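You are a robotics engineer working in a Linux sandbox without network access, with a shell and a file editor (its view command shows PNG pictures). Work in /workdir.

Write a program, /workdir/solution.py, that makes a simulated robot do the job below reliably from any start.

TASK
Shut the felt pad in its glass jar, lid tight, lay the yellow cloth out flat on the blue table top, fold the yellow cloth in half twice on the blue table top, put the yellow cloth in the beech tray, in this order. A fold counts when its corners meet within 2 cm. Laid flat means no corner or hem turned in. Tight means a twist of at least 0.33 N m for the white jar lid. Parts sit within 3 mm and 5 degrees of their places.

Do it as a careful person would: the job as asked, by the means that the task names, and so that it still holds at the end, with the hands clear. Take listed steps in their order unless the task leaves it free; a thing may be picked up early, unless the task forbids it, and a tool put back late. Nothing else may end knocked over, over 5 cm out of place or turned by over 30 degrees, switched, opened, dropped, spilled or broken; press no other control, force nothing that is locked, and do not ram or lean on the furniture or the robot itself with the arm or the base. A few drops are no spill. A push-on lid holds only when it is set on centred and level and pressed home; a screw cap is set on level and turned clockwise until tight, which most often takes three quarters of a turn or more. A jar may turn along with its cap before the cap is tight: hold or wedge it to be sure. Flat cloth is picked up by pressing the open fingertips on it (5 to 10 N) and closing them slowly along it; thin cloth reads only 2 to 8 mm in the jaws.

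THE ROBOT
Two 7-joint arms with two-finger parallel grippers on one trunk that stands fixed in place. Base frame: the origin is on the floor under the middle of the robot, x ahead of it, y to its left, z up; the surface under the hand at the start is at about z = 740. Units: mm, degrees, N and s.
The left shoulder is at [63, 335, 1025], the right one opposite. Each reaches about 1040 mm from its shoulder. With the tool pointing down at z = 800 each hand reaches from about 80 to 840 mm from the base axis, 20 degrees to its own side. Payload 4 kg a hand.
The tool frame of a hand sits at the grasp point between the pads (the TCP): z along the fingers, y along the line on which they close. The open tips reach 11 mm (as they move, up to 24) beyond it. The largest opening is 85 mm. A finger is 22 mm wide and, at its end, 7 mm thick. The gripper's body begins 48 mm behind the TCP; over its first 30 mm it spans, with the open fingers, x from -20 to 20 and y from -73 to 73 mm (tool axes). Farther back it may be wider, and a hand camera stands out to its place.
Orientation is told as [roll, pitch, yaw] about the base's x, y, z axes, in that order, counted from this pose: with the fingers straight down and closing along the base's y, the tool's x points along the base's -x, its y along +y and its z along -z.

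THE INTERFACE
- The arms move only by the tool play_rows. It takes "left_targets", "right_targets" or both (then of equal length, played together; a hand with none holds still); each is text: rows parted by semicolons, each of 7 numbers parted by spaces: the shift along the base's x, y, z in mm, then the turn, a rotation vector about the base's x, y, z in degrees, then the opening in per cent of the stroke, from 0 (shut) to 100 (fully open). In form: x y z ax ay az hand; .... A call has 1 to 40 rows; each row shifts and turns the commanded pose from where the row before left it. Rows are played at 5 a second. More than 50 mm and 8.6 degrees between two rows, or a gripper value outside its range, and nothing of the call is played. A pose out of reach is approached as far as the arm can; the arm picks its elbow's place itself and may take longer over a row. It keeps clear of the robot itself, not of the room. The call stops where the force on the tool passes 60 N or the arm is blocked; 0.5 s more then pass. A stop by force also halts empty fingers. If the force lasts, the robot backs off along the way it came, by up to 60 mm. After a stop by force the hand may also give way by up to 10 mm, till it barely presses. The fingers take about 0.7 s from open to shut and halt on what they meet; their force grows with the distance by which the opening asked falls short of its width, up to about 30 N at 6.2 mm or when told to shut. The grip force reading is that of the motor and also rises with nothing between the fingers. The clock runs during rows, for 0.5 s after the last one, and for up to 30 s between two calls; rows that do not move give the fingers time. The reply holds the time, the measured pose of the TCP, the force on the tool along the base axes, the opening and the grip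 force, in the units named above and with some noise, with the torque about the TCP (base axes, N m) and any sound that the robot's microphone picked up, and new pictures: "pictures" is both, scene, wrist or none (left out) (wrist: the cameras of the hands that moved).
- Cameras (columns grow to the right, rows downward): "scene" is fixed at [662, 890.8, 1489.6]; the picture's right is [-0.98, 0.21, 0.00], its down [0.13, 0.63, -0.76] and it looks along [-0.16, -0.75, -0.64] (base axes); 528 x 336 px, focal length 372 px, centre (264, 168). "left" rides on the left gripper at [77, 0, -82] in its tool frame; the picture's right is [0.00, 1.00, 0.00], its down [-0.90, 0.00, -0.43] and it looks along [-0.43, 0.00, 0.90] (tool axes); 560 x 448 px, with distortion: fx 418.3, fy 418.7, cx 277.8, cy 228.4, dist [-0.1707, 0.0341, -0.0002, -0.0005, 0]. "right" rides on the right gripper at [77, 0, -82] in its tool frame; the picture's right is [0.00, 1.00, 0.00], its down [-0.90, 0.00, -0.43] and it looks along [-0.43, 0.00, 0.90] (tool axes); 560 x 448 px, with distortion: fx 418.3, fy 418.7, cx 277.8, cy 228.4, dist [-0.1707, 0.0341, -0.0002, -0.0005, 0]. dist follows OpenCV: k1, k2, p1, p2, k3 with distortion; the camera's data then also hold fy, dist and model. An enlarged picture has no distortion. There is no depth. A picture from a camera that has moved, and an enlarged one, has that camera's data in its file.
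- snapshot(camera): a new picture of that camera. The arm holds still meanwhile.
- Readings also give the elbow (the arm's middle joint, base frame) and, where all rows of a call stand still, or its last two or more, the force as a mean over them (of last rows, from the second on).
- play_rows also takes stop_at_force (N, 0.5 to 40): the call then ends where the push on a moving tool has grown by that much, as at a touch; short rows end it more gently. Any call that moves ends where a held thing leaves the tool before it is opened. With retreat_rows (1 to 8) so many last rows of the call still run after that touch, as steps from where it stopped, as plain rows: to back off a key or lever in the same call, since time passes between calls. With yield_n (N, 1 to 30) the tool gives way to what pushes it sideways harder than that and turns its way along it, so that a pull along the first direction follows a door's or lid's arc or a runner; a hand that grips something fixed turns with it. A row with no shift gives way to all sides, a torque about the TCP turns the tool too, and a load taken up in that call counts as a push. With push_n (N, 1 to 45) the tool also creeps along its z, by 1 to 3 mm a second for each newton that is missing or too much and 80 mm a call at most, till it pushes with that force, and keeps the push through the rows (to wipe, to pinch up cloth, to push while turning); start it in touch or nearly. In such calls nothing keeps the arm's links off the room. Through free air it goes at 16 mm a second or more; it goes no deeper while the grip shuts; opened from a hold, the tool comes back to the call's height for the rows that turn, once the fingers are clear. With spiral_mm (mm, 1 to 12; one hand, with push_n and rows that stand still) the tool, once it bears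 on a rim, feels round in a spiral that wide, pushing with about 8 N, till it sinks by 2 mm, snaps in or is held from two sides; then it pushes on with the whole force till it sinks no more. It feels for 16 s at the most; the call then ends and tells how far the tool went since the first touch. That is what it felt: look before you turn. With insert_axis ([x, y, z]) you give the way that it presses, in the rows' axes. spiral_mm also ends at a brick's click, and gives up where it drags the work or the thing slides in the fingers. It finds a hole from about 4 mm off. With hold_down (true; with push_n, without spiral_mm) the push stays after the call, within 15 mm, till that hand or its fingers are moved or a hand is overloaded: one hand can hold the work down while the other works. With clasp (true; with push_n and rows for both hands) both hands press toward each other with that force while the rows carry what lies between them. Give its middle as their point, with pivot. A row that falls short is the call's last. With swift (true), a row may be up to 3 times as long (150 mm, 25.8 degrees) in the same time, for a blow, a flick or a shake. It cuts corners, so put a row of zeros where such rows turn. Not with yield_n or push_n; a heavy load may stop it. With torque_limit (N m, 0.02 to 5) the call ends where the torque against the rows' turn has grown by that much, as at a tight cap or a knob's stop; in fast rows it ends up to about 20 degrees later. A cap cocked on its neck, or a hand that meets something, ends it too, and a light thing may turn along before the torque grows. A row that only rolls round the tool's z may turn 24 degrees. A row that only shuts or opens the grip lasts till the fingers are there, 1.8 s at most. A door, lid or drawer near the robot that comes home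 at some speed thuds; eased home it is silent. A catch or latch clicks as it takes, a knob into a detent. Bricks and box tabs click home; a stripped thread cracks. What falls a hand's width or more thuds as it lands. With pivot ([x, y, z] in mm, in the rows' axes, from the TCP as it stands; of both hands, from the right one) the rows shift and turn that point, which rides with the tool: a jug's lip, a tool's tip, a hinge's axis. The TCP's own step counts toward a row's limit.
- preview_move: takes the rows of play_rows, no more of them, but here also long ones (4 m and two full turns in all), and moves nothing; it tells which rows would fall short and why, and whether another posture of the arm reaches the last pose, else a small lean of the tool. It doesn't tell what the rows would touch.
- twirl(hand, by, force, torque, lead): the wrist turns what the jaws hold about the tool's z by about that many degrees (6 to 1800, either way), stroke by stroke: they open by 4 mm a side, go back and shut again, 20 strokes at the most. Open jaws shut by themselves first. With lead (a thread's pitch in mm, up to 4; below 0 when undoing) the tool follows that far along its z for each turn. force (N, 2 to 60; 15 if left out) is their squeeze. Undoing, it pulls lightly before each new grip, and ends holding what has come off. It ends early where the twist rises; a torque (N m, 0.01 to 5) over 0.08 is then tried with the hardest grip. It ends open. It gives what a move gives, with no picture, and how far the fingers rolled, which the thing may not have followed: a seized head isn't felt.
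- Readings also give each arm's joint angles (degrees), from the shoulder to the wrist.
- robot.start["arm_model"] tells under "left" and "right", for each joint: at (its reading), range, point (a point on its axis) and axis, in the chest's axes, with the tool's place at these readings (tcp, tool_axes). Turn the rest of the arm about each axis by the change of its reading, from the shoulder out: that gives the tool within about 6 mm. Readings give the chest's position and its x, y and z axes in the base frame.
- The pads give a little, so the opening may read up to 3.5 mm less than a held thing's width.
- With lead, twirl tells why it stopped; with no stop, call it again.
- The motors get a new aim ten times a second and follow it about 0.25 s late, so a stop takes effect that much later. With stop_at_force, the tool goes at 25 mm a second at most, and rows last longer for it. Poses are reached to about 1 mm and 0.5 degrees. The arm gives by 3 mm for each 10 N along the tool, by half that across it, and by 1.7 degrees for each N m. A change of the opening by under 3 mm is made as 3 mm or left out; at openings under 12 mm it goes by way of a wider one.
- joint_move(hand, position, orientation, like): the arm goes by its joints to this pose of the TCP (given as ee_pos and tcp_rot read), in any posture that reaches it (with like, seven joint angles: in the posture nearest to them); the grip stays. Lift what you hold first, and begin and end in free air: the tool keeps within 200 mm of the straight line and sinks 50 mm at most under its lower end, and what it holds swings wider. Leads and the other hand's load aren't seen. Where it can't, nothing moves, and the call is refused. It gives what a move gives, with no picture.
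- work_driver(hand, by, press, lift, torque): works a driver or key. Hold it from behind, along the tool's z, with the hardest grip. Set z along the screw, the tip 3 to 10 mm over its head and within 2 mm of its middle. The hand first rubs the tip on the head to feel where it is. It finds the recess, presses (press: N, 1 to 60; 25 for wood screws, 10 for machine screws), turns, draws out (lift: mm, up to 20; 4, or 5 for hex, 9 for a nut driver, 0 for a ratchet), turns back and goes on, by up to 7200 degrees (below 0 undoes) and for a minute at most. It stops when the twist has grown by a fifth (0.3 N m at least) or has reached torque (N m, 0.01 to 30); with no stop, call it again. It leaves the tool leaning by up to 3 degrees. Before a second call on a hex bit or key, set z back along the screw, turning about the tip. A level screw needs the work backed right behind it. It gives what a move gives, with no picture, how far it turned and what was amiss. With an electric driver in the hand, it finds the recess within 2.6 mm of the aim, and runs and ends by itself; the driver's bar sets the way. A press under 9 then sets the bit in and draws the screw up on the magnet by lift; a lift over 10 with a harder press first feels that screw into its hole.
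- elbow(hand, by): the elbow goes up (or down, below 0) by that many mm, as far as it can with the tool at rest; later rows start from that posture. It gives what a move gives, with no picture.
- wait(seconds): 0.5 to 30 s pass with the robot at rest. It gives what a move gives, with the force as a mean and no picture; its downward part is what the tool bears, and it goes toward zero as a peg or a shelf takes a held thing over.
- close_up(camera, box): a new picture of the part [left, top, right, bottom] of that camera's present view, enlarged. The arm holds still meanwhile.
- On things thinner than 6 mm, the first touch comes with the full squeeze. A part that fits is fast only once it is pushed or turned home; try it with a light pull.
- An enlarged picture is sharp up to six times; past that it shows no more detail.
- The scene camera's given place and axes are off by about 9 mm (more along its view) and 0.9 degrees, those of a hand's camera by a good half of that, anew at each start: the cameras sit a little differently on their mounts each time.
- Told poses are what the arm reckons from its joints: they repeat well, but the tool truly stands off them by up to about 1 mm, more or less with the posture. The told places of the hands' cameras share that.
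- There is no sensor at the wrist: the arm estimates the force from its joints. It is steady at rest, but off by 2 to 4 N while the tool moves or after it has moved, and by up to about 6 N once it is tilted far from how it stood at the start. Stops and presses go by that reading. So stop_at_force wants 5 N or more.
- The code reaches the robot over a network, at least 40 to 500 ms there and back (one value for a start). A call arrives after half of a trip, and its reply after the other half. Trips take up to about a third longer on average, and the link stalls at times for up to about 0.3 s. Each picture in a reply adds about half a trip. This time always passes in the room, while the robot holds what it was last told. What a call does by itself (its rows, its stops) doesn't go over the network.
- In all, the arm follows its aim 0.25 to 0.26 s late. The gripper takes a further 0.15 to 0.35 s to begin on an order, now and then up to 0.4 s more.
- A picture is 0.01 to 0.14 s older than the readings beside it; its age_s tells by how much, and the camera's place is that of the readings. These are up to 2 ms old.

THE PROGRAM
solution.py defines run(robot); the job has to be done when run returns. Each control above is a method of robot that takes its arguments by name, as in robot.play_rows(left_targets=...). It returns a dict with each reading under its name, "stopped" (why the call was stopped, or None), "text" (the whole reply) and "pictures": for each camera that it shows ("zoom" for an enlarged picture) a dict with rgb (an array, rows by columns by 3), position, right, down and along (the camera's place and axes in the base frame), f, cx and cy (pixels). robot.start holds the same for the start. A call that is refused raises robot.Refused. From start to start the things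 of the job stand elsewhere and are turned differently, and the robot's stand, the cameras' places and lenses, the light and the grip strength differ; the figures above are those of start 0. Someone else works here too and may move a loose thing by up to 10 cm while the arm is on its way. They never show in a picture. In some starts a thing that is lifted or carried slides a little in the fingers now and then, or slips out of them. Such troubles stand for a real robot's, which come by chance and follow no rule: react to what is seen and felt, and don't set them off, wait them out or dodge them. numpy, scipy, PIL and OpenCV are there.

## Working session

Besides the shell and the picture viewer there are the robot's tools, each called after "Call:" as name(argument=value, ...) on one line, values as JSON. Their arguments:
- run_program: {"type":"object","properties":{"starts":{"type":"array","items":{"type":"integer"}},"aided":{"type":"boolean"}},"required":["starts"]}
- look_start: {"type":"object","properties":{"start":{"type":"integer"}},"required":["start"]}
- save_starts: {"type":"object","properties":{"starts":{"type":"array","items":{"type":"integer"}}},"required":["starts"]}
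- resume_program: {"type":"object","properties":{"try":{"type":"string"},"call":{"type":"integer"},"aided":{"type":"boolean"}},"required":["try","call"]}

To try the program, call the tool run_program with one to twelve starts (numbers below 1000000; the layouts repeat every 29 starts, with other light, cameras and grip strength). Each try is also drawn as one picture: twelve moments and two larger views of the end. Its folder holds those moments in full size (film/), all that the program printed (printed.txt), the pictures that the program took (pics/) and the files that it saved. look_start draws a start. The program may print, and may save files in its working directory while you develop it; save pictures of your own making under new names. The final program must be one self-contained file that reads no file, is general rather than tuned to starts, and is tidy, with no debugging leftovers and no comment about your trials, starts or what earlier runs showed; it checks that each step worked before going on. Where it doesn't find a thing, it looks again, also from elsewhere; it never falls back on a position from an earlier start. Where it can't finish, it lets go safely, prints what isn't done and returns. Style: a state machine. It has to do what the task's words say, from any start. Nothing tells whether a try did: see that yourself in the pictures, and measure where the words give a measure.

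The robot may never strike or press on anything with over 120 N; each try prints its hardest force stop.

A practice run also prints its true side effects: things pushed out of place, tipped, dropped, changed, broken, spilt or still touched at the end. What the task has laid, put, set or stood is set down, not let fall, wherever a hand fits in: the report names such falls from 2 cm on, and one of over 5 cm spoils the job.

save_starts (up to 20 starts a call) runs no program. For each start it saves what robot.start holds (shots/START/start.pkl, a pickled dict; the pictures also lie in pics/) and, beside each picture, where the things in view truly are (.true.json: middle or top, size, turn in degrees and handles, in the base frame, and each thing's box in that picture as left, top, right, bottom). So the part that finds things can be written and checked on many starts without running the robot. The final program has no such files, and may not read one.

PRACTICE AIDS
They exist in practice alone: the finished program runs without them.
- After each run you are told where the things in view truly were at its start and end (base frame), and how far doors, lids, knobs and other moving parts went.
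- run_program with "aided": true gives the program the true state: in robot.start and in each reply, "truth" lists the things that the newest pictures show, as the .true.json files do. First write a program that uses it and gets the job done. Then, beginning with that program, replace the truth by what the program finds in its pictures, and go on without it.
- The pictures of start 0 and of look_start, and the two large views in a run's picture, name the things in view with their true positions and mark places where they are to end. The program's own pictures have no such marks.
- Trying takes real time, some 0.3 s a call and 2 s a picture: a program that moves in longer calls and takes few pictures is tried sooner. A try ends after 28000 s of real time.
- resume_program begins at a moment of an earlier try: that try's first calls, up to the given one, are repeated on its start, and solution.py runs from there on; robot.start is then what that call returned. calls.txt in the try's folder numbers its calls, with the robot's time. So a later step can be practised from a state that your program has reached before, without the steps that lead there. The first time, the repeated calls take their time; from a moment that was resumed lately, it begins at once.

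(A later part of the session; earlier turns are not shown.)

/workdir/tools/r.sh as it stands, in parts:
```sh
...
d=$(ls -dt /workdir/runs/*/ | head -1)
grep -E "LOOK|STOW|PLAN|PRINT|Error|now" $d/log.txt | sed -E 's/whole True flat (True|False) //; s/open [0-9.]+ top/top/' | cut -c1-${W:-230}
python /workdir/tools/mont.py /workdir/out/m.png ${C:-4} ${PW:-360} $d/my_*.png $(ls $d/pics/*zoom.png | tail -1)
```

View /workdir/out/m.png

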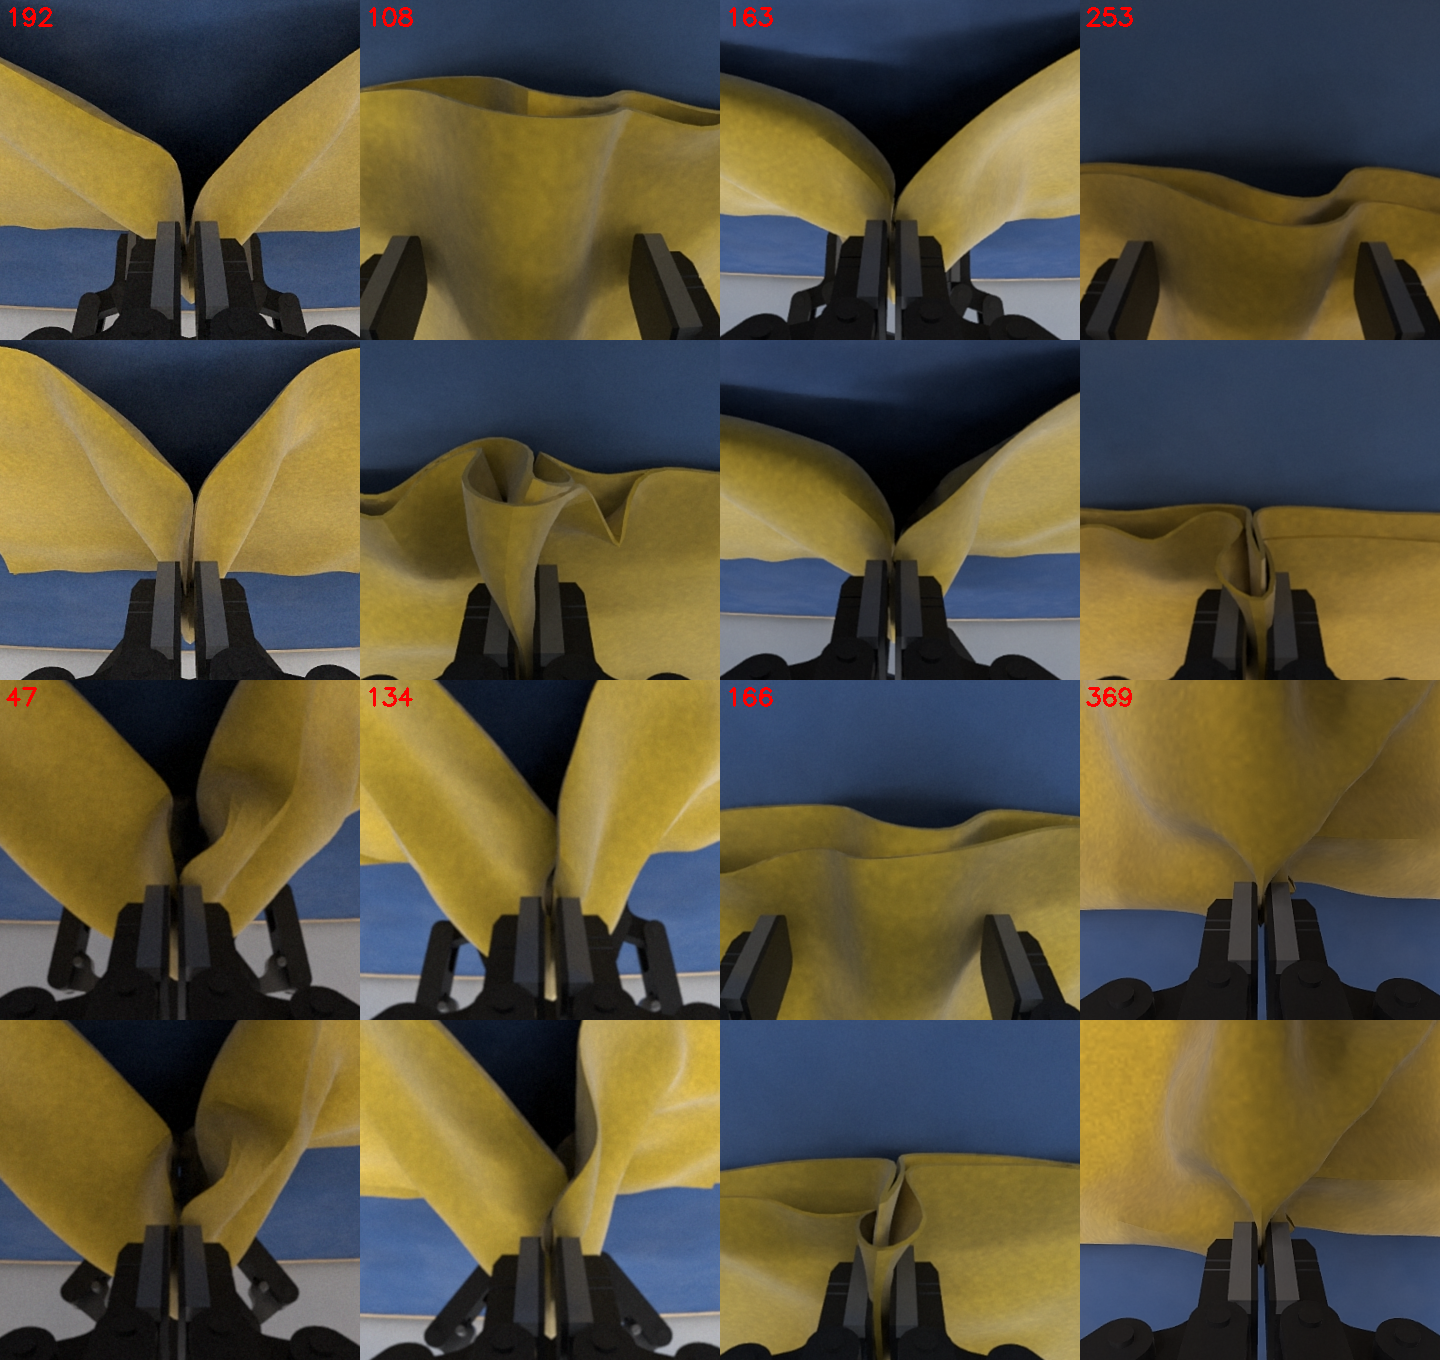

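```bash
cd /workdir; for s in 192 163 47 134 108 253 166 369; do echo "== $s"; awk '/STATE second_fold/{f=1} f&&/press<|gather<|clamp<|squeeze<|catch</{print} /STATE stow/{exit}' runs/078_start$s/log.txt | sed -E 's/Mz[-0-9.]+ //g' | cut -c1-230; done; python tools/f5.py | tail -32
```

```text
== 192
[258] 620.3s 9r press<gather {'push_n': 10.0} |r [540.7  71.6 764.7] h-179 l[24  0] F[-2.9 -2.5 10.4] gap 50.8/2
[259] 623.1s 8r gather<pinch {'push_n': 11.0} |r [541.8  70.8 767.8] h-179 l[24  0] F[ 0.1 -1.8 10.5] gap 13.2/3
[260] 625.2s 4r clamp<pinch {'push_n': 11.0} |r [541.   72.6 767.8] h-179 l[25  1] F[-1.1 -2.6 10.5] gap 7.6/18
[261] 627.8s 10r catch<pinch  |l [668.4  69.3 771. ] h1 l[0 0] F[ 0.8 -0.3  1.3] gap 60.3/0 |r [532.3  65.7 835. ] h-180 l[31  0] F[-0.8 -0.6 -1.8] gap 4.1/21
[264] 632.0s 6r catch<pinch  |l [668.7  69.  771.6] h0 l[0 0] F[-0.1 -1.3  3.5] gap 4.3/20
== 163
[231] 543.0s 9r press<gather {'push_n': 10.0} |r [533.6 132.6 763.2] h180 l[24  0] F[-0.3 -0.9  9.5] gap 51.6/2
[232] 546.8s 8r gather<pinch {'push_n': 11.0} |r [532.5 134.7 767.2] h180 l[25  1] F[ 0.8  3.4 10.1] gap 13.2/2
[233] 553.0s 4r clamp<pinch {'push_n': 11.0} |r [533.  133.6 766.9] h179 l[25  1] F[ 1.5  1.7 11.1] gap 4.8/7
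[234] 554.9s 5r squeeze<clamp {'push_n': 11.0} |r [533.  133.8 766.9] h180 l[25  0] F[ 1.4  2.1 10.6] gap 2.4/30
[235] 557.5s 10r catch<pinch  |l [658.1 125.2 772.1] h-0 l[-8  0] F[ 1.8 -1.1 -1.2] gap 60.4/0 |r [521.7 122.7 818. ] h179 l[39 -1] F[ 0.  -0.9 -1.8] gap 2.4/30
[238] 574.0s 6r catch<pinch  |l [658.2 125.2 772.5] h-0 l[-8  0] F[ 1.7 -1.4 -0.9] gap 4.0/8
[239] 575.8s 4r squeeze<catch  |l [658.1 125.2 772.9] h-0 l[-8  0] F[ 1.6 -2.  -0.4] gap 3.6/30
== 47
[272] 648.1s 9r press<gather {'push_n': 10.0} |r [545.  135.2 764.8] h179 l[24 -1] F[-0.8 -1.2 10. ] gap 50.4/2
[273] 650.7s 8r gather<pinch {'push_n': 11.0} |r [545.4 134.3 768. ] h179 l[24  0] F[-0.5 -2.  10. ] gap 11.5/2
[274] 656.9s 4r clamp<pinch {'push_n': 11.0} |r [544.8 135.7 767.7] h178 l[24  0] F[-1.5 -1.4 11.8] gap 2.8/6
[275] 659.0s 5r squeeze<clamp {'push_n': 11.0} |r [545.1 136.5 767.8] h179 l[24  0] F[-1.2  0.8 10.5] gap 2.1/39
[276] 661.7s 10r catch<pinch  |l [657.7 128.5 771. ] h-2 l[0 0] F[-0.8 -0.2  0.5] gap 60.5/0 |r [533.7 129.9 860.7] h178 l[40 -2] F[-0.5 -0.4 -2. ] gap 2.1/38
[279] 674.1s 6r catch<pinch  |l [657.6 128.7 771.4] h-2 l[0 0] F[-0.7  0.1  3.2] gap 4.5/11
[280] 675.9s 4r squeeze<catch  |l [657.4 128.7 772.1] h-2 l[0 0] F[-1.  -0.4  0.9] gap 3.8/38
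== 134
[281] 727.7s 9r press<gather {'push_n': 10.9} |r [537.8  72.4 765.2] h179 l[24 -1] F[-0.3 -1.6 11.4] gap 50.8/2
[282] 730.9s 8r gather<pinch {'push_n': 11.9} |r [538.7  71.3 768.5] h179 l[24 -1] F[ 0.4 -3.7 11.2] gap 12.1/3
[283] 737.2s 4r clamp<pinch {'push_n': 11.9} |r [539.2  71.7 768.4] h179 l[25 -1] F[ 0.6 -2.2 11.8] gap 4.3/9
[284] 739.4s 5r squeeze<clamp {'push_n': 11.9} |r [538.9  72.2 768.3] h179 l[25  0] F[ 0.8 -1.4 11.7] gap 3.2/38
[285] 742.1s 10r catch<pinch  |l [636.8  68.  772.4] h-1 l[-8  0] F[-0.8 -0.8 -0.4] gap 59.9/0 |r [529.   68.5 860.8] h179 l[31  0] F[0.9 0.2 0.1] gap 3.2/38
[288] 756.2s 6r catch<pinch  |l [637.4  67.8 773.2] h-1 l[-8  0] F[-2.5 -1.1  1.5] gap 4.0/39
== 108
[268] 611.9s 9r press<gather {'push_n': 10.0} |l [514.9 108.1 762.3] h-0 l[0 0] F[-3.7  2.6 10.4] gap 50.8/2
[269] 615.4s 8r gather<pinch {'push_n': 11.0} |l [516.7 108.1 765.8] h-0 l[0 0] F[-1.5  2.  11.3] gap 14.0/2
[270] 621.7s 4r clamp<pinch {'push_n': 11.0} |l [516.7 107.4 765.8] h-1 l[1 0] F[-1.7  0.3 10.8] gap 4.4/10
[271] 623.8s 5r squeeze<clamp {'push_n': 11.0} |l [516.8 107.3 765.8] h-1 l[ 0 -1] F[-1.2  0.9 11. ] gap 3.2/30
[272] 626.5s 10r catch<pinch  |l [510.9 107.1 834.6] h-0 l[0 1] F[-1.9  0.6 -1.1] gap 3.2/30 |r [391.8 106.5 772.7] h180 l[16  0] F[ 0.  -1.2  0.4] gap 60.4/0
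[275] 639.9s 6r catch<pinch  |r [391.4 106.7 773.4] h180 l[16  0] F[ 0.2 -0.8  2.5] gap 4.0/29
== 253
[248] 564.1s 9r press<gather {'push_n': 10.4} |l [512.9  99.1 762.2] h-1 l[0 0] F[-1.2  3.2 10.2] gap 50.8/1
[249] 567.6s 8r gather<pinch {'push_n': 11.4} |l [515.1  99.2 765.9] h-1 l[0 0] F[ 0.4  2.9 11.9] gap 14.0/2
[250] 573.8s 4r clamp<pinch {'push_n': 11.4} |l [515.3  98.1 765.9] h-1 l[0 0] F[ 1.5  1.3 10.8] gap 6.5/7
[251] 575.7s 5r squeeze<clamp {'push_n': 11.4} |l [515.4  98.  765.8] h-1 l[0 0] F[ 1.3  2.  12.4] gap 3.6/34
[252] 578.3s 10r catch<pinch  |l [509.5  98.2 819.9] h-1 l[0 0] F[ 0.1  1.2 -0.7] gap 3.6/35 |r [372.3  99.3 772.7] h179 l[16  0] F[ 0.5 -0.7 -0.2] gap 59.9/0
[255] 590.6s 6r catch<pinch  |r [372.3  98.7 773.5] h179 l[16  0] F[ 0.7 -0.9  2.1] gap 5.6/23
== 166
[253] 670.0s 9r press<gather {'push_n': 10.0} |r [516.7  92.4 763.4] h1 l[0 0] F[-1.8 -2.3 10.7] gap 49.9/2
[254] 673.8s 8r gather<pinch {'push_n': 11.0} |r [517.9  92.7 766.9] h1 l[0 0] F[ 1.1 -0.7 10.3] gap 12.3/4
[255] 676.7s 4r clamp<pinch {'push_n': 11.0} |r [518.5  93.4 766.7] h1 l[0 0] F[ 0.1 -0.1 11.4] gap 3.5/38
[256] 679.5s 10r catch<pinch  |l [385.1  87.5 772.7] h-180 l[16  0] F[-2.   0.   0.1] gap 60.5/0 |r [512.6  85.4 817.6] h1 l[ 0 -1] F[ 0.3 -0.7 -1.8] gap 3.3/37
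[259] 689.7s 6r catch<pinch  |l [385.2  87.3 773.2] h-179 l[16  0] F[-1.8 -0.2  1.2] gap 4.0/31
== 369
[271] 705.7s 9r press<gather {'push_n': 10.0} |r [498.9 -22.5 762.6] h89 l[0 0] F[-2.2 -2.6 10.2] gap 50.9/1
[272] 709.5s 8r gather<pinch {'push_n': 11.0} |r [498.4 -21.  766.1] h89 l[0 0] F[-0.9 -1.2  9.3] gap 13.7/3
[273] 711.5s 4r clamp<pinch {'push_n': 11.0} |r [498.6 -21.1 766.2] h89 l[0 0] F[-2.9 -0.4  8.7] gap 8.7/25
[274] 714.2s 10r catch<pinch  |l [498.8 114.  772.9] h89 l[  0 -16] F[-0.5  1.3 -0.3] gap 60.4/0 |r [493.7 -24.  836.2] h89 l[0 0] F[-0.5 -0.5 -0.1] gap 2.3/6
[277] 722.7s 6r catch<pinch  |l [498.6 114.1 772.8] h89 l[  0 -16] F[-0.5  1.4 -0.3] gap 4.2/9
[278] 724.6s 4r squeeze<catch  |l [498.6 113.6 774.1] h89 l[  0 -16] F[-0.5  1.9 -1.1] gap 3.4/29
03 068_start122 len 358 pre 11 | WU 15 8 UU 14 WW 8 max 21 turn -0 way 0 gaps 5.2 3.2 40 0
03 068_start135 len 356 pre 3 | WU 9 5 UU 34 WW 29 max 38 turn -0 way -180 gaps 2.9 4.0 0 40
03 071_start122 len 358 pre 11 | WU 20 7 UU 26 WW 11 max 30 turn -0 way 0 gaps 4.3 3.2 40 0
03 072_start122 len 358 pre 11 | WU 15 5 UU 30 WW 16 max 30 turn -0 way 0 gaps 4.1 3.2 24 0
03 074_start150 len 356 pre 7 | WU 8 16 UU 17 WW 6 max 18 turn 0 way 0 gaps 6.5 5.1 0 8
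03 076_start200 len 356 pre 7 | WU 55 13 UU 90 WW 57 max 98 turn 0 way 0 gaps 0.0 1.6 16 0
03 077_start204 len 355 pre 5 | WU 13 13 UU 15 WW 9 max 21 turn 1 way 0 gaps 3.6 2.7 16 0
03 077_start205 len 355 pre 10 | WU 153 180 UU 50 WW 88 max 230 turn 43 way -45 gaps 2.5 1.6 0 0
03 077_start205 len 358 pre 16 | WU 26 17 UU 44 WW 60 max 60 turn 46 way -45 gaps 4.3 4.0 0 0
03 077_start207 len 349 pre 25 | WU 26 15 UU 6 WW 21 max 26 turn -24 way 0 gaps 2.9 3.6 32 0
03 077_start212 len 356 pre 26 | WU 30 25 UU 25 WW 9 max 33 turn 0 way 0 gaps 2.9 3.1 0 8
03 077_start212 len 356 pre 12 | WU 12 19 UU 14 WW 3 max 19 turn -0 way 0 gaps 1.6 2.9 0 8
03 077_start213 len 353 pre 13 | WU 105 97 UU 23 WW 10 max 105 turn 23 way 22 gaps 2.5 3.6 0 24
03 077_start216 len 353 pre 13 | WU 113 198 UU 11 WW 85 max 198 turn 1 way 0 gaps 2.2 2.5 0 16
03 077_start216 len 358 pre 15 | WU 32 25 UU 15 WW 3 max 32 turn 45 way -45 gaps 3.6 2.9 0 0
03 077_start219 len 316 pre 10 | WU 24 3 UU 42 WW 20 max 44 turn -4 way 0 gaps 7.3 3.1 0 24
03 077_start221 len 354 pre 4 | WU 10 12 UU 10 WW 2 max 13 turn -0 way 0 gaps 3.8 3.2 0 24
03 077_start221 len 357 pre 3 | WU 8 15 UU 13 WW 2 max 15 turn 0 way 0 gaps 4.8 3.2 0 24
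03 077_start223 len 355 pre 11 | WU 21 14 UU 29 WW 34 max 45 turn -7 way 68 gaps 4.0 4.3 0 0
03 077_start224 len 355 pre 6 | WU 14 14 UU 55 WW 53 max 64 turn 1 way 0 gaps 3.2 3.5 0 8
03 077_start224 len 356 pre 6 | WU 291 189 UU 88 WW 73 max 291 turn -68 way 22 gaps 2.3 2.0 0 24
03 077_start224 len 357 pre 9 | WU 18 21 UU 16 WW 15 max 27 turn -0 way 0 gaps 2.9 4.1 0 8
03 077_start224 len 357 pre 5 | WU 12 22 UU 7 WW 5 max 22 turn 1 way 0 gaps 2.9 3.5 0 8
03 077_start225 len 354 pre 77 | WU 56 28 UU 6 WW 40 max 57 turn -20 way 0 gaps 3.1 3.6 40 0
03 078_start108 len 354 pre 8 | WU 24 9 UU 31 WW 4 max 31 turn 0 way 0 gaps 3.2 3.6 0 16
03 078_start134 len 357 pre 20 | WU 38 10 UU 15 WW 42 max 44 turn 1 way 0 gaps 4.0 3.2 0 24
03 078_start163 len 356 pre 3 | WU 20 30 UU 16 WW 9 max 34 turn 0 way 0 gaps 4.0 2.4 0 24
03 078_start166 len 353 pre 20 | WU 21 27 UU 40 WW 16 max 40 turn -0 way 0 gaps 4.0 3.3 16 0
03 078_start192 len 353 pre 5 | WU 9 9 UU 11 WW 4 max 12 turn -0 way 0 gaps 4.3 3.6 0 24
03 078_start253 len 355 pre 9 | WU 26 16 UU 33 WW 5 max 33 turn 1 way 0 gaps 3.6 4.3 0 8
03 078_start369 len 352 pre 11 | WU 57 14 UU 10 WW 56 max 65 turn -67 way -158 gaps 3.4 2.3 24 0
03 078_start47 len 351 pre 25 | WU 15 86 UU 30 WW 120 max 120 turn 1 way 0 gaps 3.8 2.1 0 24
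```

```bash
cd /workdir; python tools/f6.py 06 07 | cut -c1-150; python tools/cz.py 078
```

```text
062_start102 260 first pre W-U -20 -26 lenW-U 16 | U(-0,4,z4) U(14,-16,z4) W(6,12,z4) W(-19,0,z1) max 37
062_start102 280       pre W-U -20 -26 lenW-U 16 | U(-2,2,z9) U(16,-15,z10) W(-2,6,z7) W(-12,7,z8) max 36
062_start105 498 first pre W-U -1 4 lenW-U 10 | U(-1,-0,z6) U(8,4,z1) W(0,2,z1) W(-7,-5,z1) max 18
062_start105 518       pre W-U -1 4 lenW-U 10 | U(4,-2,z17) U(5,3,z7) W(-7,2,z8) W(-1,-3,z10) max 14
062_start112 297 first pre W-U 3 -0 lenW-U 5 | U(5,6,z5) W(2,3,z4) U(8,1,z2) W(-14,-9,z1) max 24
062_start112 317       pre W-U 3 -0 lenW-U 5 | U(9,9,z9) W(6,5,z9) U(2,-1,z9) W(-17,-13,z9) max 34
062_start88 216 first pre W-U 3 3 lenW-U 2 | U(6,3,z7) W(2,2,z4) W(-12,-8,z3) U(4,2,z1) max 21
062_start88 237       pre W-U 3 3 lenW-U 2 | U(17,5,z14) W(13,4,z11) W(-21,-8,z9) U(-10,-0,z7) max 40
062_start95 219 first pre W-U -1 -0 lenW-U 2 | U(-1,0,z7) W(-4,3,z5) W(-2,-1,z3) U(7,-2,z1) max 13
062_start95 239       pre W-U -1 -0 lenW-U 2 | U(4,-1,z13) W(-5,2,z11) W(-4,0,z9) U(4,-2,z7) max 11
068_start119 500 first pre W-U 82 2 lenW-U -81 | U(-3,3,z5) W(-6,-4,z4) W(-0,-0,z3) U(9,1,z1) max 15
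068_start119 527       pre W-U 82 2 lenW-U -81 | U(-4,-1,z5) W(-2,-5,z4) W(-1,0,z3) U(7,5,z1) max 14
068_start122 256 first pre W-U 3 2 lenW-U 9 | U(-1,-1,z7) W(-6,-6,z4) W(-4,2,z3) U(10,6,z3) max 21
068_start122 277       pre W-U 3 2 lenW-U 9 | U(14,5,z14) W(-3,-8,z11) W(-13,0,z10) U(2,3,z8) max 28
068_start135 424 first pre W-U 1 2 lenW-U -0 | U(14,15,z4) W(-12,-13,z3) U(-8,-12,z1) W(6,11,z1) max 38
074_start148 331 first pre W-U 2 1 lenW-U -2 | W(-0,-6,z4) W(-8,2,z2) U(-9,-6,z1) U(17,11,z1) max 31
074_start150 272 first pre W-U -4 1 lenW-U 6 | U(-3,-2,z8) W(-6,2,z2) W(-3,-3,z1) U(12,2,z1) max 18
074_start150 293       pre W-U -4 1 lenW-U 6 | U(10,-4,z14) W(-7,2,z9) W(-7,-1,z7) U(4,3,z7) max 19
077_start204 489 first pre W-U 3 -0 lenW-U 2 | U(2,-4,z11) W(-9,-3,z5) U(10,4,z1) W(-3,3,z1) max 21
077_start204 509       pre W-U 3 -0 lenW-U 2 | U(23,7,z12) W(-14,-7,z11) U(1,0,z7) W(-9,0,z7) max 39
077_start207 397 first pre W-U 13 7 lenW-U -17 | W(7,-15,z4) U(-1,9,z3) W(-9,-1,z3) U(4,7,z1) max 26
077_start207 420       pre W-U 13 7 lenW-U -17 | W(11,-13,z10) U(-4,7,z9) W(-6,-1,z9) U(-0,7,z7) max 25
077_start212 365 first pre W-U -3 -0 lenW-U 8 | U(10,0,z26) W(-11,5,z5) W(-12,-3,z2) U(13,-2,z1) max 33
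077_start212 783 first pre W-U 8 1 lenW-U 2 | U(2,5,z10) W(-6,-1,z4) W(-8,-3,z3) U(11,-0,z1) max 19
077_start212 804       pre W-U 8 1 lenW-U 2 | U(11,2,z17) W(-8,-1,z11) W(-10,-1,z9) U(8,0,z7) max 23
077_start216 307 first pre W-U 3 -1 lenW-U 4 | U(14,5,z16) W(-14,-3,z2) W(-12,-5,z1) U(12,3,z1) max 32
077_start219 401 first pre W-U 6 -1 lenW-U 8 | U(-12,-9,z2) W(2,3,z1) W(-12,-11,z1) U(22,17,z1) max 44
077_start221 229 first pre W-U 0 -1 lenW-U 2 | U(1,1,z9) W(-5,-1,z2) W(-3,-2,z1) U(7,2,z1) max 13
077_start221 250       pre W-U 0 -1 lenW-U 2 | U(6,-1,z15) W(-5,-2,z9) W(-4,-0,z7) U(3,4,z7) max 13
077_start221 416 first pre W-U 1 1 lenW-U -3 | U(1,-1,z9) W(-4,-2,z3) U(8,6,z2) W(-4,-2,z1) max 15
077_start221 437       pre W-U 1 1 lenW-U -3 | U(-2,-1,z14) W(-3,-1,z9) U(8,3,z7) W(-3,-2,z7) max 13
077_start223 314 first pre W-U -1 4 lenW-U 3 | U(19,5,z14) W(-23,-9,z7) W(10,1,z4) U(-7,3,z1) max 45
077_start224 254 first pre W-U 1 -1 lenW-U 7 | U(10,6,z4) W(-10,-4,z3) W(-6,-2,z2) U(6,1,z1) max 22
077_start224 551 first pre W-U 1 3 lenW-U 5 | U(9,9,z10) W(-10,5,z2) U(9,-4,z1) W(-8,-10,z1) max 27
077_start224 572       pre W-U 1 3 lenW-U 5 | U(13,5,z16) W(-9,2,z10) U(6,3,z10) W(-10,-10,z7) max 29
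078_start108 291 first pre W-U 3 7 lenW-U -1 | U(2,11,z6) W(-4,4,z5) W(-3,3,z1) U(6,-19,z1) max 31
078_start108 313       pre W-U 3 7 lenW-U -1 | U(15,8,z12) W(-6,-3,z12) W(-5,-1,z9) U(-5,-5,z7) max 25
078_start134 304 first pre W-U -4 -19 lenW-U 5 | U(5,-6,z11) U(-6,-13,z4) W(3,-12,z1) W(-1,30,z1) max 44
078_start163 255 first pre W-U 1 -2 lenW-U -1 | U(4,1,z6) W(-15,3,z1) W(-9,-5,z1) U(19,2,z1) max 34
078_start166 275 first pre W-U 1 -0 lenW-U 11 | U(6,15,z18) W(-7,11,z2) W(-10,-4,z1) U(11,-21,z1) max 40
078_start192 280 first pre W-U 0 -3 lenW-U -3 | U(0,1,z9) W(-5,2,z2) W(-2,-1,z1) U(7,-1,z1) max 12
078_start192 301       pre W-U 0 -3 lenW-U -3 | U(15,3,z16) W(-7,0,z9) W(-6,-2,z8) U(-2,-1,z7) max 23
078_start253 271 first pre W-U 2 -1 lenW-U 5 | U(-2,-14,z10) W(-7,-0,z4) W(-8,4,z1) U(17,11,z1) max 33
9 (445, 560, 3)
```

View /workdir/out/m.png

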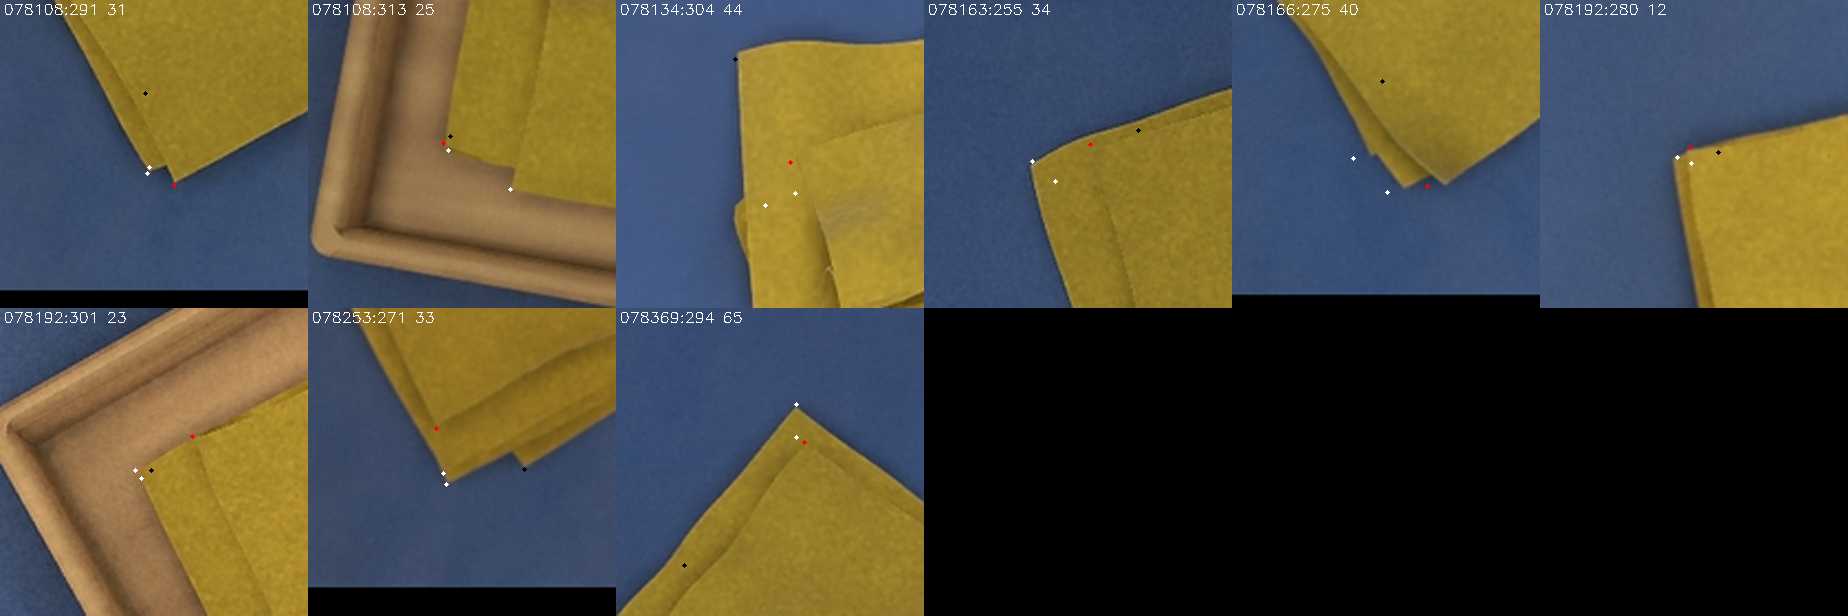

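```bash
cd /workdir; python tools/f5.py | head -42; python tools/ms2.py 06 07; cat tools/ms2.py; ls -d src_ctx*; grep -n "def pinch" -A22 src_ctx_0930/g_cloth.py; grep -n "def middle_line" -A14 src_ctx_0930/d_plan.py
```

```text
01 021_start12 len 374 pre 51 | WU 43 51 UU 28 WW 5 max 51 turn 87 way 90 gaps  0 24
01 021_start25 len 375 pre 68 | WU 80 61 UU 97 WW 46 max 104 turn -89 way 90 gaps  24 0
01 025_start18 len 376 pre 4 | WU 2 5 UU 12 WW 9 max 13 turn 91 way 90 gaps  0 24
01 028_start11 len 378 pre 14 | WU 7 12 UU 15 WW 4 max 15 turn -87 way 90 gaps 4.8 4.4 24 0
01 028_start14 len 376 pre 6 | WU 55 11 UU 53 WW 4 max 58 turn 90 way 90 gaps 5.3 7.1 0 24
01 028_start17 len 375 pre 8 | WU 120 81 UU 14 WW 30 max 120 turn 90 way 90 gaps 4.1 2.4 0 24
01 028_start3 len 375 pre 8 | WU 123 168 UU 48 WW 15 max 168 turn -90 way 90 gaps 2.3 5.2 32 0
01 028_start6 len 373 pre 14 | WU 125 196 UU 80 WW 25 max 196 turn -90 way 90 gaps 2.4 4.0 24 0
01 028_start9 len 378 pre 10 | WU 3 15 UU 16 WW 4 max 16 turn 90 way 90 gaps 4.2 5.3 0 24
01 043_start61 len 376 pre 12 | WU 91 3 UU 93 WW 6 max 93 turn -91 way 90 gaps 4.8 3.1 24 0
01 043_start64 len 377 pre 14 | WU 14 30 UU 22 WW 7 max 31 turn 0 way 0 gaps 2.2 4.1 0 24
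01 043_start70 len 371 pre 12 | WU 11 16 UU 10 WW 6 max 17 turn 0 way 0 gaps 4.3 4.3 0 16
01 045_start78 len 378 pre 6 | WU 57 11 UU 43 WW 48 max 57 turn 22 way 22 gaps 1.7 4.1 0 8
01 045_start82 len 377 pre 23 | WU 78 7 UU 55 WW 39 max 78 turn 16 way 22 gaps 3.1 3.7 0 32
01 062_start101 len 375 pre 9 | WU 28 6 UU 29 WW 50 max 56 turn -0 way 0 gaps 4.4 4.8 0 40
01 062_start87 len 375 pre 3 | WU 24 13 UU 10 WW 6 max 24 turn -0 way 0 gaps 3.5 4.8 0 40
01 062_start92 len 373 pre 5 | WU 20 62 UU 39 WW 5 max 62 turn 22 way 22 gaps 4.0 5.2 0 40
01 062_start98 len 374 pre 17 | WU 4 11 UU 26 WW 35 max 35 turn 4 way 0 gaps 5.1 2.4 40 0
01 066_start92 len 373 pre 5 | WU 140 121 UU 31 WW 13 max 151 turn 22 way 22 gaps 4.4 2.8 0 40
01 067_start92 len 373 pre 5 | WU 11 12 UU 9 WW 4 max 15 turn 22 way 22 gaps 4.8 5.2 0 40
01 068_start127 len 378 pre 20 | WU 119 92 UU 76 WW 11 max 131 turn 5 way 0 gaps 3.3 2.4 40 0
01 074_start147 len 375 pre 19 | WU 24 60 UU 50 WW 5 max 60 turn 1 way 0 gaps 3.7 4.1 40 16
01 076_start193 len 375 pre 5 | WU 25 56 UU 27 WW 58 max 82 turn -45 way -45 gaps 3.7 3.7 24 0
01 076_start195 len 378 pre 7 | WU 112 131 UU 23 WW 78 max 152 turn 0 way 0 gaps 2.9 12.7 0 24
03 021_start2 len 351 pre 62 | WU 216 64 UU 37 WW 234 max 241 turn 86 way 90 gaps  0 24
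03 021_start5 len 355 pre 36 | WU 30 41 UU 33 WW 35 max 58 turn -89 way 90 gaps  24 0
03 021_start6 len 352 pre 41 | WU 14 26 UU 8 WW 23 max 34 turn -89 way 90 gaps  16 0
03 024_start6 len 356 pre 6 | WU 3 11 UU 17 WW 5 max 17 turn 90 way 90 gaps  0 16
03 025_start24 len 358 pre 11 | WU 9 10 UU 15 WW 7 max 16 turn -2 way -180 gaps  0 24
03 028_start1 len 357 pre 10 | WU 174 171 UU 19 WW 15 max 189 turn 90 way 90 gaps 4.6 2.7 0 24
03 028_start12 len 355 pre 6 | WU 6 14 UU 15 WW 5 max 15 turn 91 way 90 gaps 5.6 3.9 0 24
03 028_start2 len 356 pre 7 | WU 21 62 UU 61 WW 7 max 69 turn 90 way 90 gaps 5.2 4.5 0 24
03 028_start22 len 359 pre 39 | WU 170 155 UU 35 WW 15 max 177 turn 3 way 0 gaps 2.3 4.3 24 0
03 028_start3 len 358 pre 5 | WU 106 194 UU 100 WW 60 max 194 turn 90 way 90 gaps 2.9 2.3 8 24
03 028_start6 len 356 pre 10 | WU 122 100 UU 62 WW 147 max 150 turn -90 way 90 gaps 2.4 4.0 24 0
03 029_start3 len 358 pre 5 | WU 115 184 UU 56 WW 72 max 184 turn 90 way 90 gaps 2.3 2.3 8 24
03 030_start3 len 358 pre 5 | WU 172 152 UU 48 WW 35 max 200 turn 90 way 90 gaps 2.3 2.3 8 32
03 040_start3 len 358 pre 5 | WU 9 14 UU 16 WW 10 max 20 turn 90 way 90 gaps 2.3 4.0 8 24
03 043_start59 len 351 pre 9 | WU 2 11 UU 12 WW 4 max 14 turn -1 way 0 gaps 4.0 5.9 0 24
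03 043_start59 len 357 pre 6 | WU 5 17 UU 14 WW 1 max 17 turn -1 way 0 gaps 4.3 5.2 0 24
03 043_start61 len 356 pre 6 | WU 87 4 UU 85 WW 6 max 87 turn -90 way 90 gaps 4.1 3.6 24 0
03 043_start66 len 351 pre 19 | WU 23 80 UU 67 WW 7 max 83 turn 90 way 90 gaps 4.5 3.8 0 24
11/18T 12/8 13/10 13/10 13/10T 13/13T 14/14 14/14T 14/99 15/9 15/14 15/17 18/12 18/17 18/20T 19/12 19/20T 21/12 21/19 21/20 22/26 23/22T 23/24T 24/24 24/24 25/16T 25/28T 26/30 27/22 28/33T 29/22T 30/18 30/30 31/13 32/27 33/27 33/30 34/26 34/33T 35/34 36/12T 36/37T 37/28 38/40 39/41T 40/26 40/41T 41/41T 44/42 44/47 45/37T 45/63 56/56 57/65 58/57T 60/32 60/71 62/59 64/67 65/22
3/4 3/4 3/4 3/4 3/4 3/4 3/11 4/4 4/4 4/4 5/4 5/4 5/4 5/4 5/4 5/4 5/4 5/4 5/4 5/4 5/8 5/8 5/9 6/4 6/4 6/5 6/5 7/4 7/4 7/4 7/6 8/4 8/10 9/4 9/5 9/8 9/14 10/10 11/4 11/4 11/5 11/7 11/8 11/11 11/12 11/12 11/12 11/12 11/13 12/8 12/12 12/13 13/4 13/15 13/15 13/15 14/14 15/10 16/4 16/10 16/17 17/18 19/26 20/4 20/4 20/22 20/38 25/4 25/25 26/10 31/35 31/38 33/34 35/4 39/31 39/39 42/40 42/43 45/29 45/47 46/17 53/53 77/7 126/6 207/42
import sys; sys.path.insert(0,'/workdir/tools')
from cz import *
globals().update({k:v for k,v in S.items() if not k.startswith('__')})
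two=[];one=[]
for d,r,q,m in items(sys.argv[1:],400):
    if d.startswith('069'): continue
    v=View(r['zoom'],r['view']['mount'],r['view']['cast']); T=Table(*r['top']); tray=q[:,2].min()>745; level=(TRAY_FLOOR if tray else TOP)+5
    o=Outline.find(v,T,level-2*(m>300))
    if o is None or 70<m<300: continue
    c=o.corners()
    if m<70:
        k=int(np.linalg.norm(c-q[:,:2].mean(0),axis=1).argmin()); f=Fold(r['crease'],(np.sign((c[k]-c.mean(0))@left_of(r['crease'])),)); two.append((round(m),round(min(99,f.miss(o))),'T'*int(tray)))
    elif 0.47<o.share<0.56:
        D=np.sort(cdist(q,q)[np.triu_indices(4,1)]); one.append((round(D[1]),round(min(99,Fold(r['crease'],(1,-1)).miss(o)))))
print(' '.join(f'{a}/{b}{c}' for a,b,c in sorted(two))); print(' '.join(f'{a}/{b}' for a,b in sorted(one)))
src_ctx_0705
src_ctx_0830
src_ctx_0930
src_ctx_1055
187:    def pinch(self, holds):
188-        """Takes hold of the cloth; several layers are pressed harder, and till the fingers are shut."""
189-        corner = next(iter(holds.values())).corner
190-        self.set_on(holds, corner.opening)
191-        push = self.gather(holds, PRESS if corner.layered else 8.0)
192-        self.clamp(holds, push * corner.layered)
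193-        self.deeper = 0.0 if self.holds_all(holds) else (self.deeper + 5.0) % 15.0
194-        if not self.holds_all(holds):
195-            self.release({side: -hold.closing for side, hold in holds.items()})
196-            raise Trouble("the fingers caught no cloth")
197-
198-    def holds_all(self, holds):
199-        return all(self.arms.gap(side) > 1.2 for side in holds)
200-
201-    def follow(self, route, speed):
202-        """Goes along a route with the cloth; a hand that loses it on the way goes on all the same."""
203-        ways = {side: [Step(poses[side], speed=speed) for poses in route] for side in route[0]}
204-        for _ in range(3):
205-            stopped = self.arms.play(ways)
206-            if not stopped:
207-                return
208-            if "left the tool" not in stopped:
209-                break
323:def middle_line(corners, k, crease=None):
324-    """The two ends of the line that halves the k-th side of a rectangle and the opposite one, to be pinched astride.
325-    If the cloth has a crease toward some way, its layers are loose at the other end."""
326-    ends = [(corners[i] + corners[(i + 1) % 4]) / 2 for i in (k, (k + 2) % 4)]
327-    along = unit(ends[1] - ends[0])
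328-    loose = [crease is not None and way @ crease > 0.0 for way in (along, -along)]
329-    opening = PINCH if crease is None else WIDE
330-    return [Corner(end, way, left_of(along), inset=17.0 if free else 11.0, outer=-opening / 2, exact=True, opening=opening,
331-                   layered=crease is not None, loose=free) for end, way, free in zip(ends, (along, -along), loose)]
332-
333-
334-def plans_to_fold(table, zone, tray, outline, k, crease):
335-    """Ways to halve the k-th side of the cloth, the cheapest first, with a look ahead to the next step: the pinch for
336-    the second fold, or if there is a crease already, the way into the tray."""
337-    corners, costs = outline.corners(), {}
```

```bash
cd /workdir; python tools/f5.py | sed -n 43,62p; grep -n "^WIDE\|^PRESS\|^PINCH" src_ctx_0*/[a-h]_*.py; grep -n "def gather" -A32 src_ctx_0930/g_cloth.py; grep -n "def middle_line" -A12 src_ctx_0705/d_plan.py src_ctx_0830/d_plan.py; grep -n "def pinch(" -A14 src_ctx_0705/g_cloth.py;  ls -ld --time-style=full-iso runs/0{24,28,43,45,62,68,74,76,77}_* | awk '{print $7,$9}' | awk '{k=substr($2,1,8); if(!(k in s)){s[k]=1; print}}'
```

```text
03 062_start102 len 352 pre 35 | WU 10 37 UU 25 WW 28 max 37 turn 21 way 22 gaps 2.9 4.3 0 40
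03 062_start105 len 358 pre 16 | WU 9 8 UU 12 WW 11 max 18 turn -0 way 0 gaps 3.6 4.3 0 40
03 062_start112 len 356 pre 7 | WU 24 5 UU 7 WW 20 max 24 turn 22 way 22 gaps 2.7 4.6 0 40
03 062_start88 len 355 pre 6 | WU 19 5 UU 6 WW 17 max 21 turn -0 way 0 gaps 4.9 3.0 40 0
03 062_start95 len 354 pre 5 | WU 10 4 UU 11 WW 5 max 13 turn 44 way 45 gaps 2.1 4.8 0 40
03 068_start119 len 349 pre 126 | WU 7 9 UU 12 WW 6 max 15 turn 22 way 22 gaps 3.3 5.2 0 40
03 068_start122 len 358 pre 11 | WU 15 8 UU 14 WW 8 max 21 turn -0 way 0 gaps 5.2 3.2 40 0
03 068_start135 len 356 pre 3 | WU 9 5 UU 34 WW 29 max 38 turn -0 way -180 gaps 2.9 4.0 0 40
03 071_start122 len 358 pre 11 | WU 20 7 UU 26 WW 11 max 30 turn -0 way 0 gaps 4.3 3.2 40 0
03 072_start122 len 358 pre 11 | WU 15 5 UU 30 WW 16 max 30 turn -0 way 0 gaps 4.1 3.2 24 0
03 074_start150 len 356 pre 7 | WU 8 16 UU 17 WW 6 max 18 turn 0 way 0 gaps 6.5 5.1 0 8
03 076_start200 len 356 pre 7 | WU 55 13 UU 90 WW 57 max 98 turn 0 way 0 gaps 0.0 1.6 16 0
03 077_start204 len 355 pre 5 | WU 13 13 UU 15 WW 9 max 21 turn 1 way 0 gaps 3.6 2.7 16 0
03 077_start205 len 355 pre 10 | WU 153 180 UU 50 WW 88 max 230 turn 43 way -45 gaps 2.5 1.6 0 0
03 077_start205 len 358 pre 16 | WU 26 17 UU 44 WW 60 max 60 turn 46 way -45 gaps 4.3 4.0 0 0
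03 077_start207 len 349 pre 25 | WU 26 15 UU 6 WW 21 max 26 turn -24 way 0 gaps 2.9 3.6 32 0
03 077_start212 len 356 pre 26 | WU 30 25 UU 25 WW 9 max 33 turn 0 way 0 gaps 2.9 3.1 0 8
03 077_start212 len 356 pre 12 | WU 12 19 UU 14 WW 3 max 19 turn -0 way 0 gaps 1.6 2.9 0 8
03 077_start213 len 353 pre 13 | WU 105 97 UU 23 WW 10 max 105 turn 23 way 22 gaps 2.5 3.6 0 24
03 077_start216 len 353 pre 13 | WU 113 198 UU 11 WW 85 max 198 turn 1 way 0 gaps 2.2 2.5 0 16
src_ctx_0705/d_plan.py:5:PINCH = 50.0  # the opening with which the fingers are set on the cloth
src_ctx_0830/a_base.py:28:PINCH = 50.0  # the opening with which the fingers are set on a single layer of it
src_ctx_0830/d_plan.py:5:WIDE = 78.0  # the opening for two layers: only a tall ridge keeps the inner one in
src_ctx_0830/g_cloth.py:5:PRESS = 15.0
src_ctx_0930/a_base.py:30:PINCH = 50.0  # the opening with which the fingers are set on a single layer of it
src_ctx_0930/d_plan.py:5:WIDE = 78.0  # the opening for two layers: only a tall ridge keeps the inner one in
src_ctx_0930/g_cloth.py:5:PRESS = 15.0
158:    def gather(self, holds, force=8.0):
159-        """Presses the open fingertips on the cloth and closes them along it, which raises a ridge between them."""
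160-        arms = self.arms
161-        push = self.press(holds, force) + 1.0
162-        arms.play({side: [Step(hold.gathered(arms.pose(side), 14.0), 14.0, rows=6, ramp=True), Step(rows=2)]
163-                   for side, hold in holds.items()}, push_n=push, insert_axis=DOWN)
164-        PEEKAT(self, 'half')
165-        return push
166-
167-    def clamp(self, sides, push=0.0):
168-        """Shuts the fingers on the ridge: as the hand eases off the top, or with a push that keeps all layers in."""
169-        arms = self.arms
170-        if push:
171-            arms.play({side: [Step(gap=0.0), Step(rows=3)] for side in sides}, push_n=push, insert_axis=DOWN)
172-            self.squeeze(sides, push_n=push, insert_axis=DOWN)
173-        else:
174-            arms.play({side: [Step(gap=0.0), Step(arms.pose(side).raised(5.0), rows=3), Step(rows=2)] for side in sides})
175-        self.squeeze(sides)
176-        PEEKAT(self, 'shut')
177-
178-    def squeeze(self, sides, **pushing):
179-        """The fingers halt on bunched cloth, which then gives way; they are eased and shut again till they are firm."""
180-        arms = self.arms
181-        for _ in range(2 if pushing else 3):
182-            slack = [side for side in sides if arms.grip(side) < 17.0]
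183-            if slack:
184-                arms.play({side: [Step(gap=max(4.0, arms.gap(side) + 1.0)), Step(gap=0.0),
185-                                  Step(rows=3) if pushing else Step(arms.pose(side).raised(1.5), rows=2)] for side in slack}, **pushing)
186-
187-    def pinch(self, holds):
188-        """Takes hold of the cloth; several layers are pressed harder, and till the fingers are shut."""
189-        corner = next(iter(holds.values())).corner
190-        self.set_on(holds, corner.opening)
src_ctx_0705/d_plan.py:313:def middle_line(corners, k, crease=None):
src_ctx_0705/d_plan.py-314-    """The two ends of the line that halves the k-th side of a rectangle and the opposite one, to be pinched astride.
src_ctx_0705/d_plan.py-315-    If the cloth has a crease toward some way, its layers are loose at the other end."""
src_ctx_0705/d_plan.py-316-    ends = [(corners[i] + corners[(i + 1) % 4]) / 2 for i in (k, (k + 2) % 4)]
src_ctx_0705/d_plan.py-317-    along = unit(ends[1] - ends[0])
src_ctx_0705/d_plan.py-318-    loose = [crease is not None and way @ crease > 0.0 for way in (along, -along)]
src_ctx_0705/d_plan.py-319-    return [Corner(end, way, left_of(along), inset=17.0 if free else 11.0, outer=-PINCH / 2, exact=True, loose=free)
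src_ctx_0705/d_plan.py-320-            for end, way, free in zip(ends, (along, -along), loose)]
src_ctx_0705/d_plan.py-321-
src_ctx_0705/d_plan.py-322-
src_ctx_0705/d_plan.py-323-def plans_to_fold(table, zone, tray, outline, k, crease):
src_ctx_0705/d_plan.py-324-    """Ways to halve the k-th side of the cloth, the cheapest first, with a look ahead to the next step: the pinch for
src_ctx_0705/d_plan.py-325-    the second fold, or if there is a crease already, the way into the tray."""
--
src_ctx_0830/d_plan.py:323:def middle_line(corners, k, crease=None):
src_ctx_0830/d_plan.py-324-    """The two ends of the line that halves the k-th side of a rectangle and the opposite one, to be pinched astride.
src_ctx_0830/d_plan.py-325-    If the cloth has a crease toward some way, its layers are loose at the other end."""
src_ctx_0830/d_plan.py-326-    ends = [(corners[i] + corners[(i + 1) % 4]) / 2 for i in (k, (k + 2) % 4)]
src_ctx_0830/d_plan.py-327-    along = unit(ends[1] - ends[0])
src_ctx_0830/d_plan.py-328-    loose = [crease is not None and way @ crease > 0.0 for way in (along, -along)]
src_ctx_0830/d_plan.py-329-    opening = PINCH if crease is None else WIDE
src_ctx_0830/d_plan.py-330-    return [Corner(end, way, left_of(along), 0.0, INSET if free else 11.0, -opening / 2, True, opening, crease is not None, free)
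src_ctx_0830/d_plan.py-331-            for end, way, free in zip(ends, (along, -along), loose)]
src_ctx_0830/d_plan.py-332-
src_ctx_0830/d_plan.py-333-
src_ctx_0830/d_plan.py-334-def plans_to_fold(table, zone, tray, outline, k, crease):
src_ctx_0830/d_plan.py-335-    """Ways to halve the k-th side of the cloth, the cheapest first, with a look ahead to the next step: the pinch for
185:    def pinch(self, holds):
186-        """Takes hold of the cloth. Of two loose layers, the inner one is wedged out of a ridge that is squeezed at its top;
187-        so there the ridge is first gathered up into a tall loop, which is then clamped at its foot."""
188-        arms = self.arms
189-        loose = {side: hold for side, hold in holds.items() if hold.loose}
190-        firm = [side for side in holds if side not in loose]
191-        self.set_on(holds, PINCH)
192-        if loose:
193-            for stage in range(STAGES):
194-                for side in loose:
195-                    above = arms.pose(side).raised(15.0 * bool(stage))
196-                    wide = above.shifted(above.axes[:, 2] * (tip_length(arms.asked[side]) - tip_length(WIDE)))
197-                    arms.play({side: [Step(above, speed=80.0), Step(wide, WIDE, rows=4, ramp=True), Step(rows=1)]})
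198-                push = self.gather(loose if stage else holds, PRESS)
199-                if not stage:
18:50:53.807446770 runs/024_start6
20:36:52.963679192 runs/028_start1
23:11:02.720017263 runs/043_start58
00:15:29.252158582 runs/045_start60
04:27:11.680710563 runs/062_start101
06:04:20.232923592 runs/068_start118
08:17:34.869215790 runs/074_start145
09:10:28.073331768 runs/076_start176
10:34:45.329516606 runs/077_start204
```

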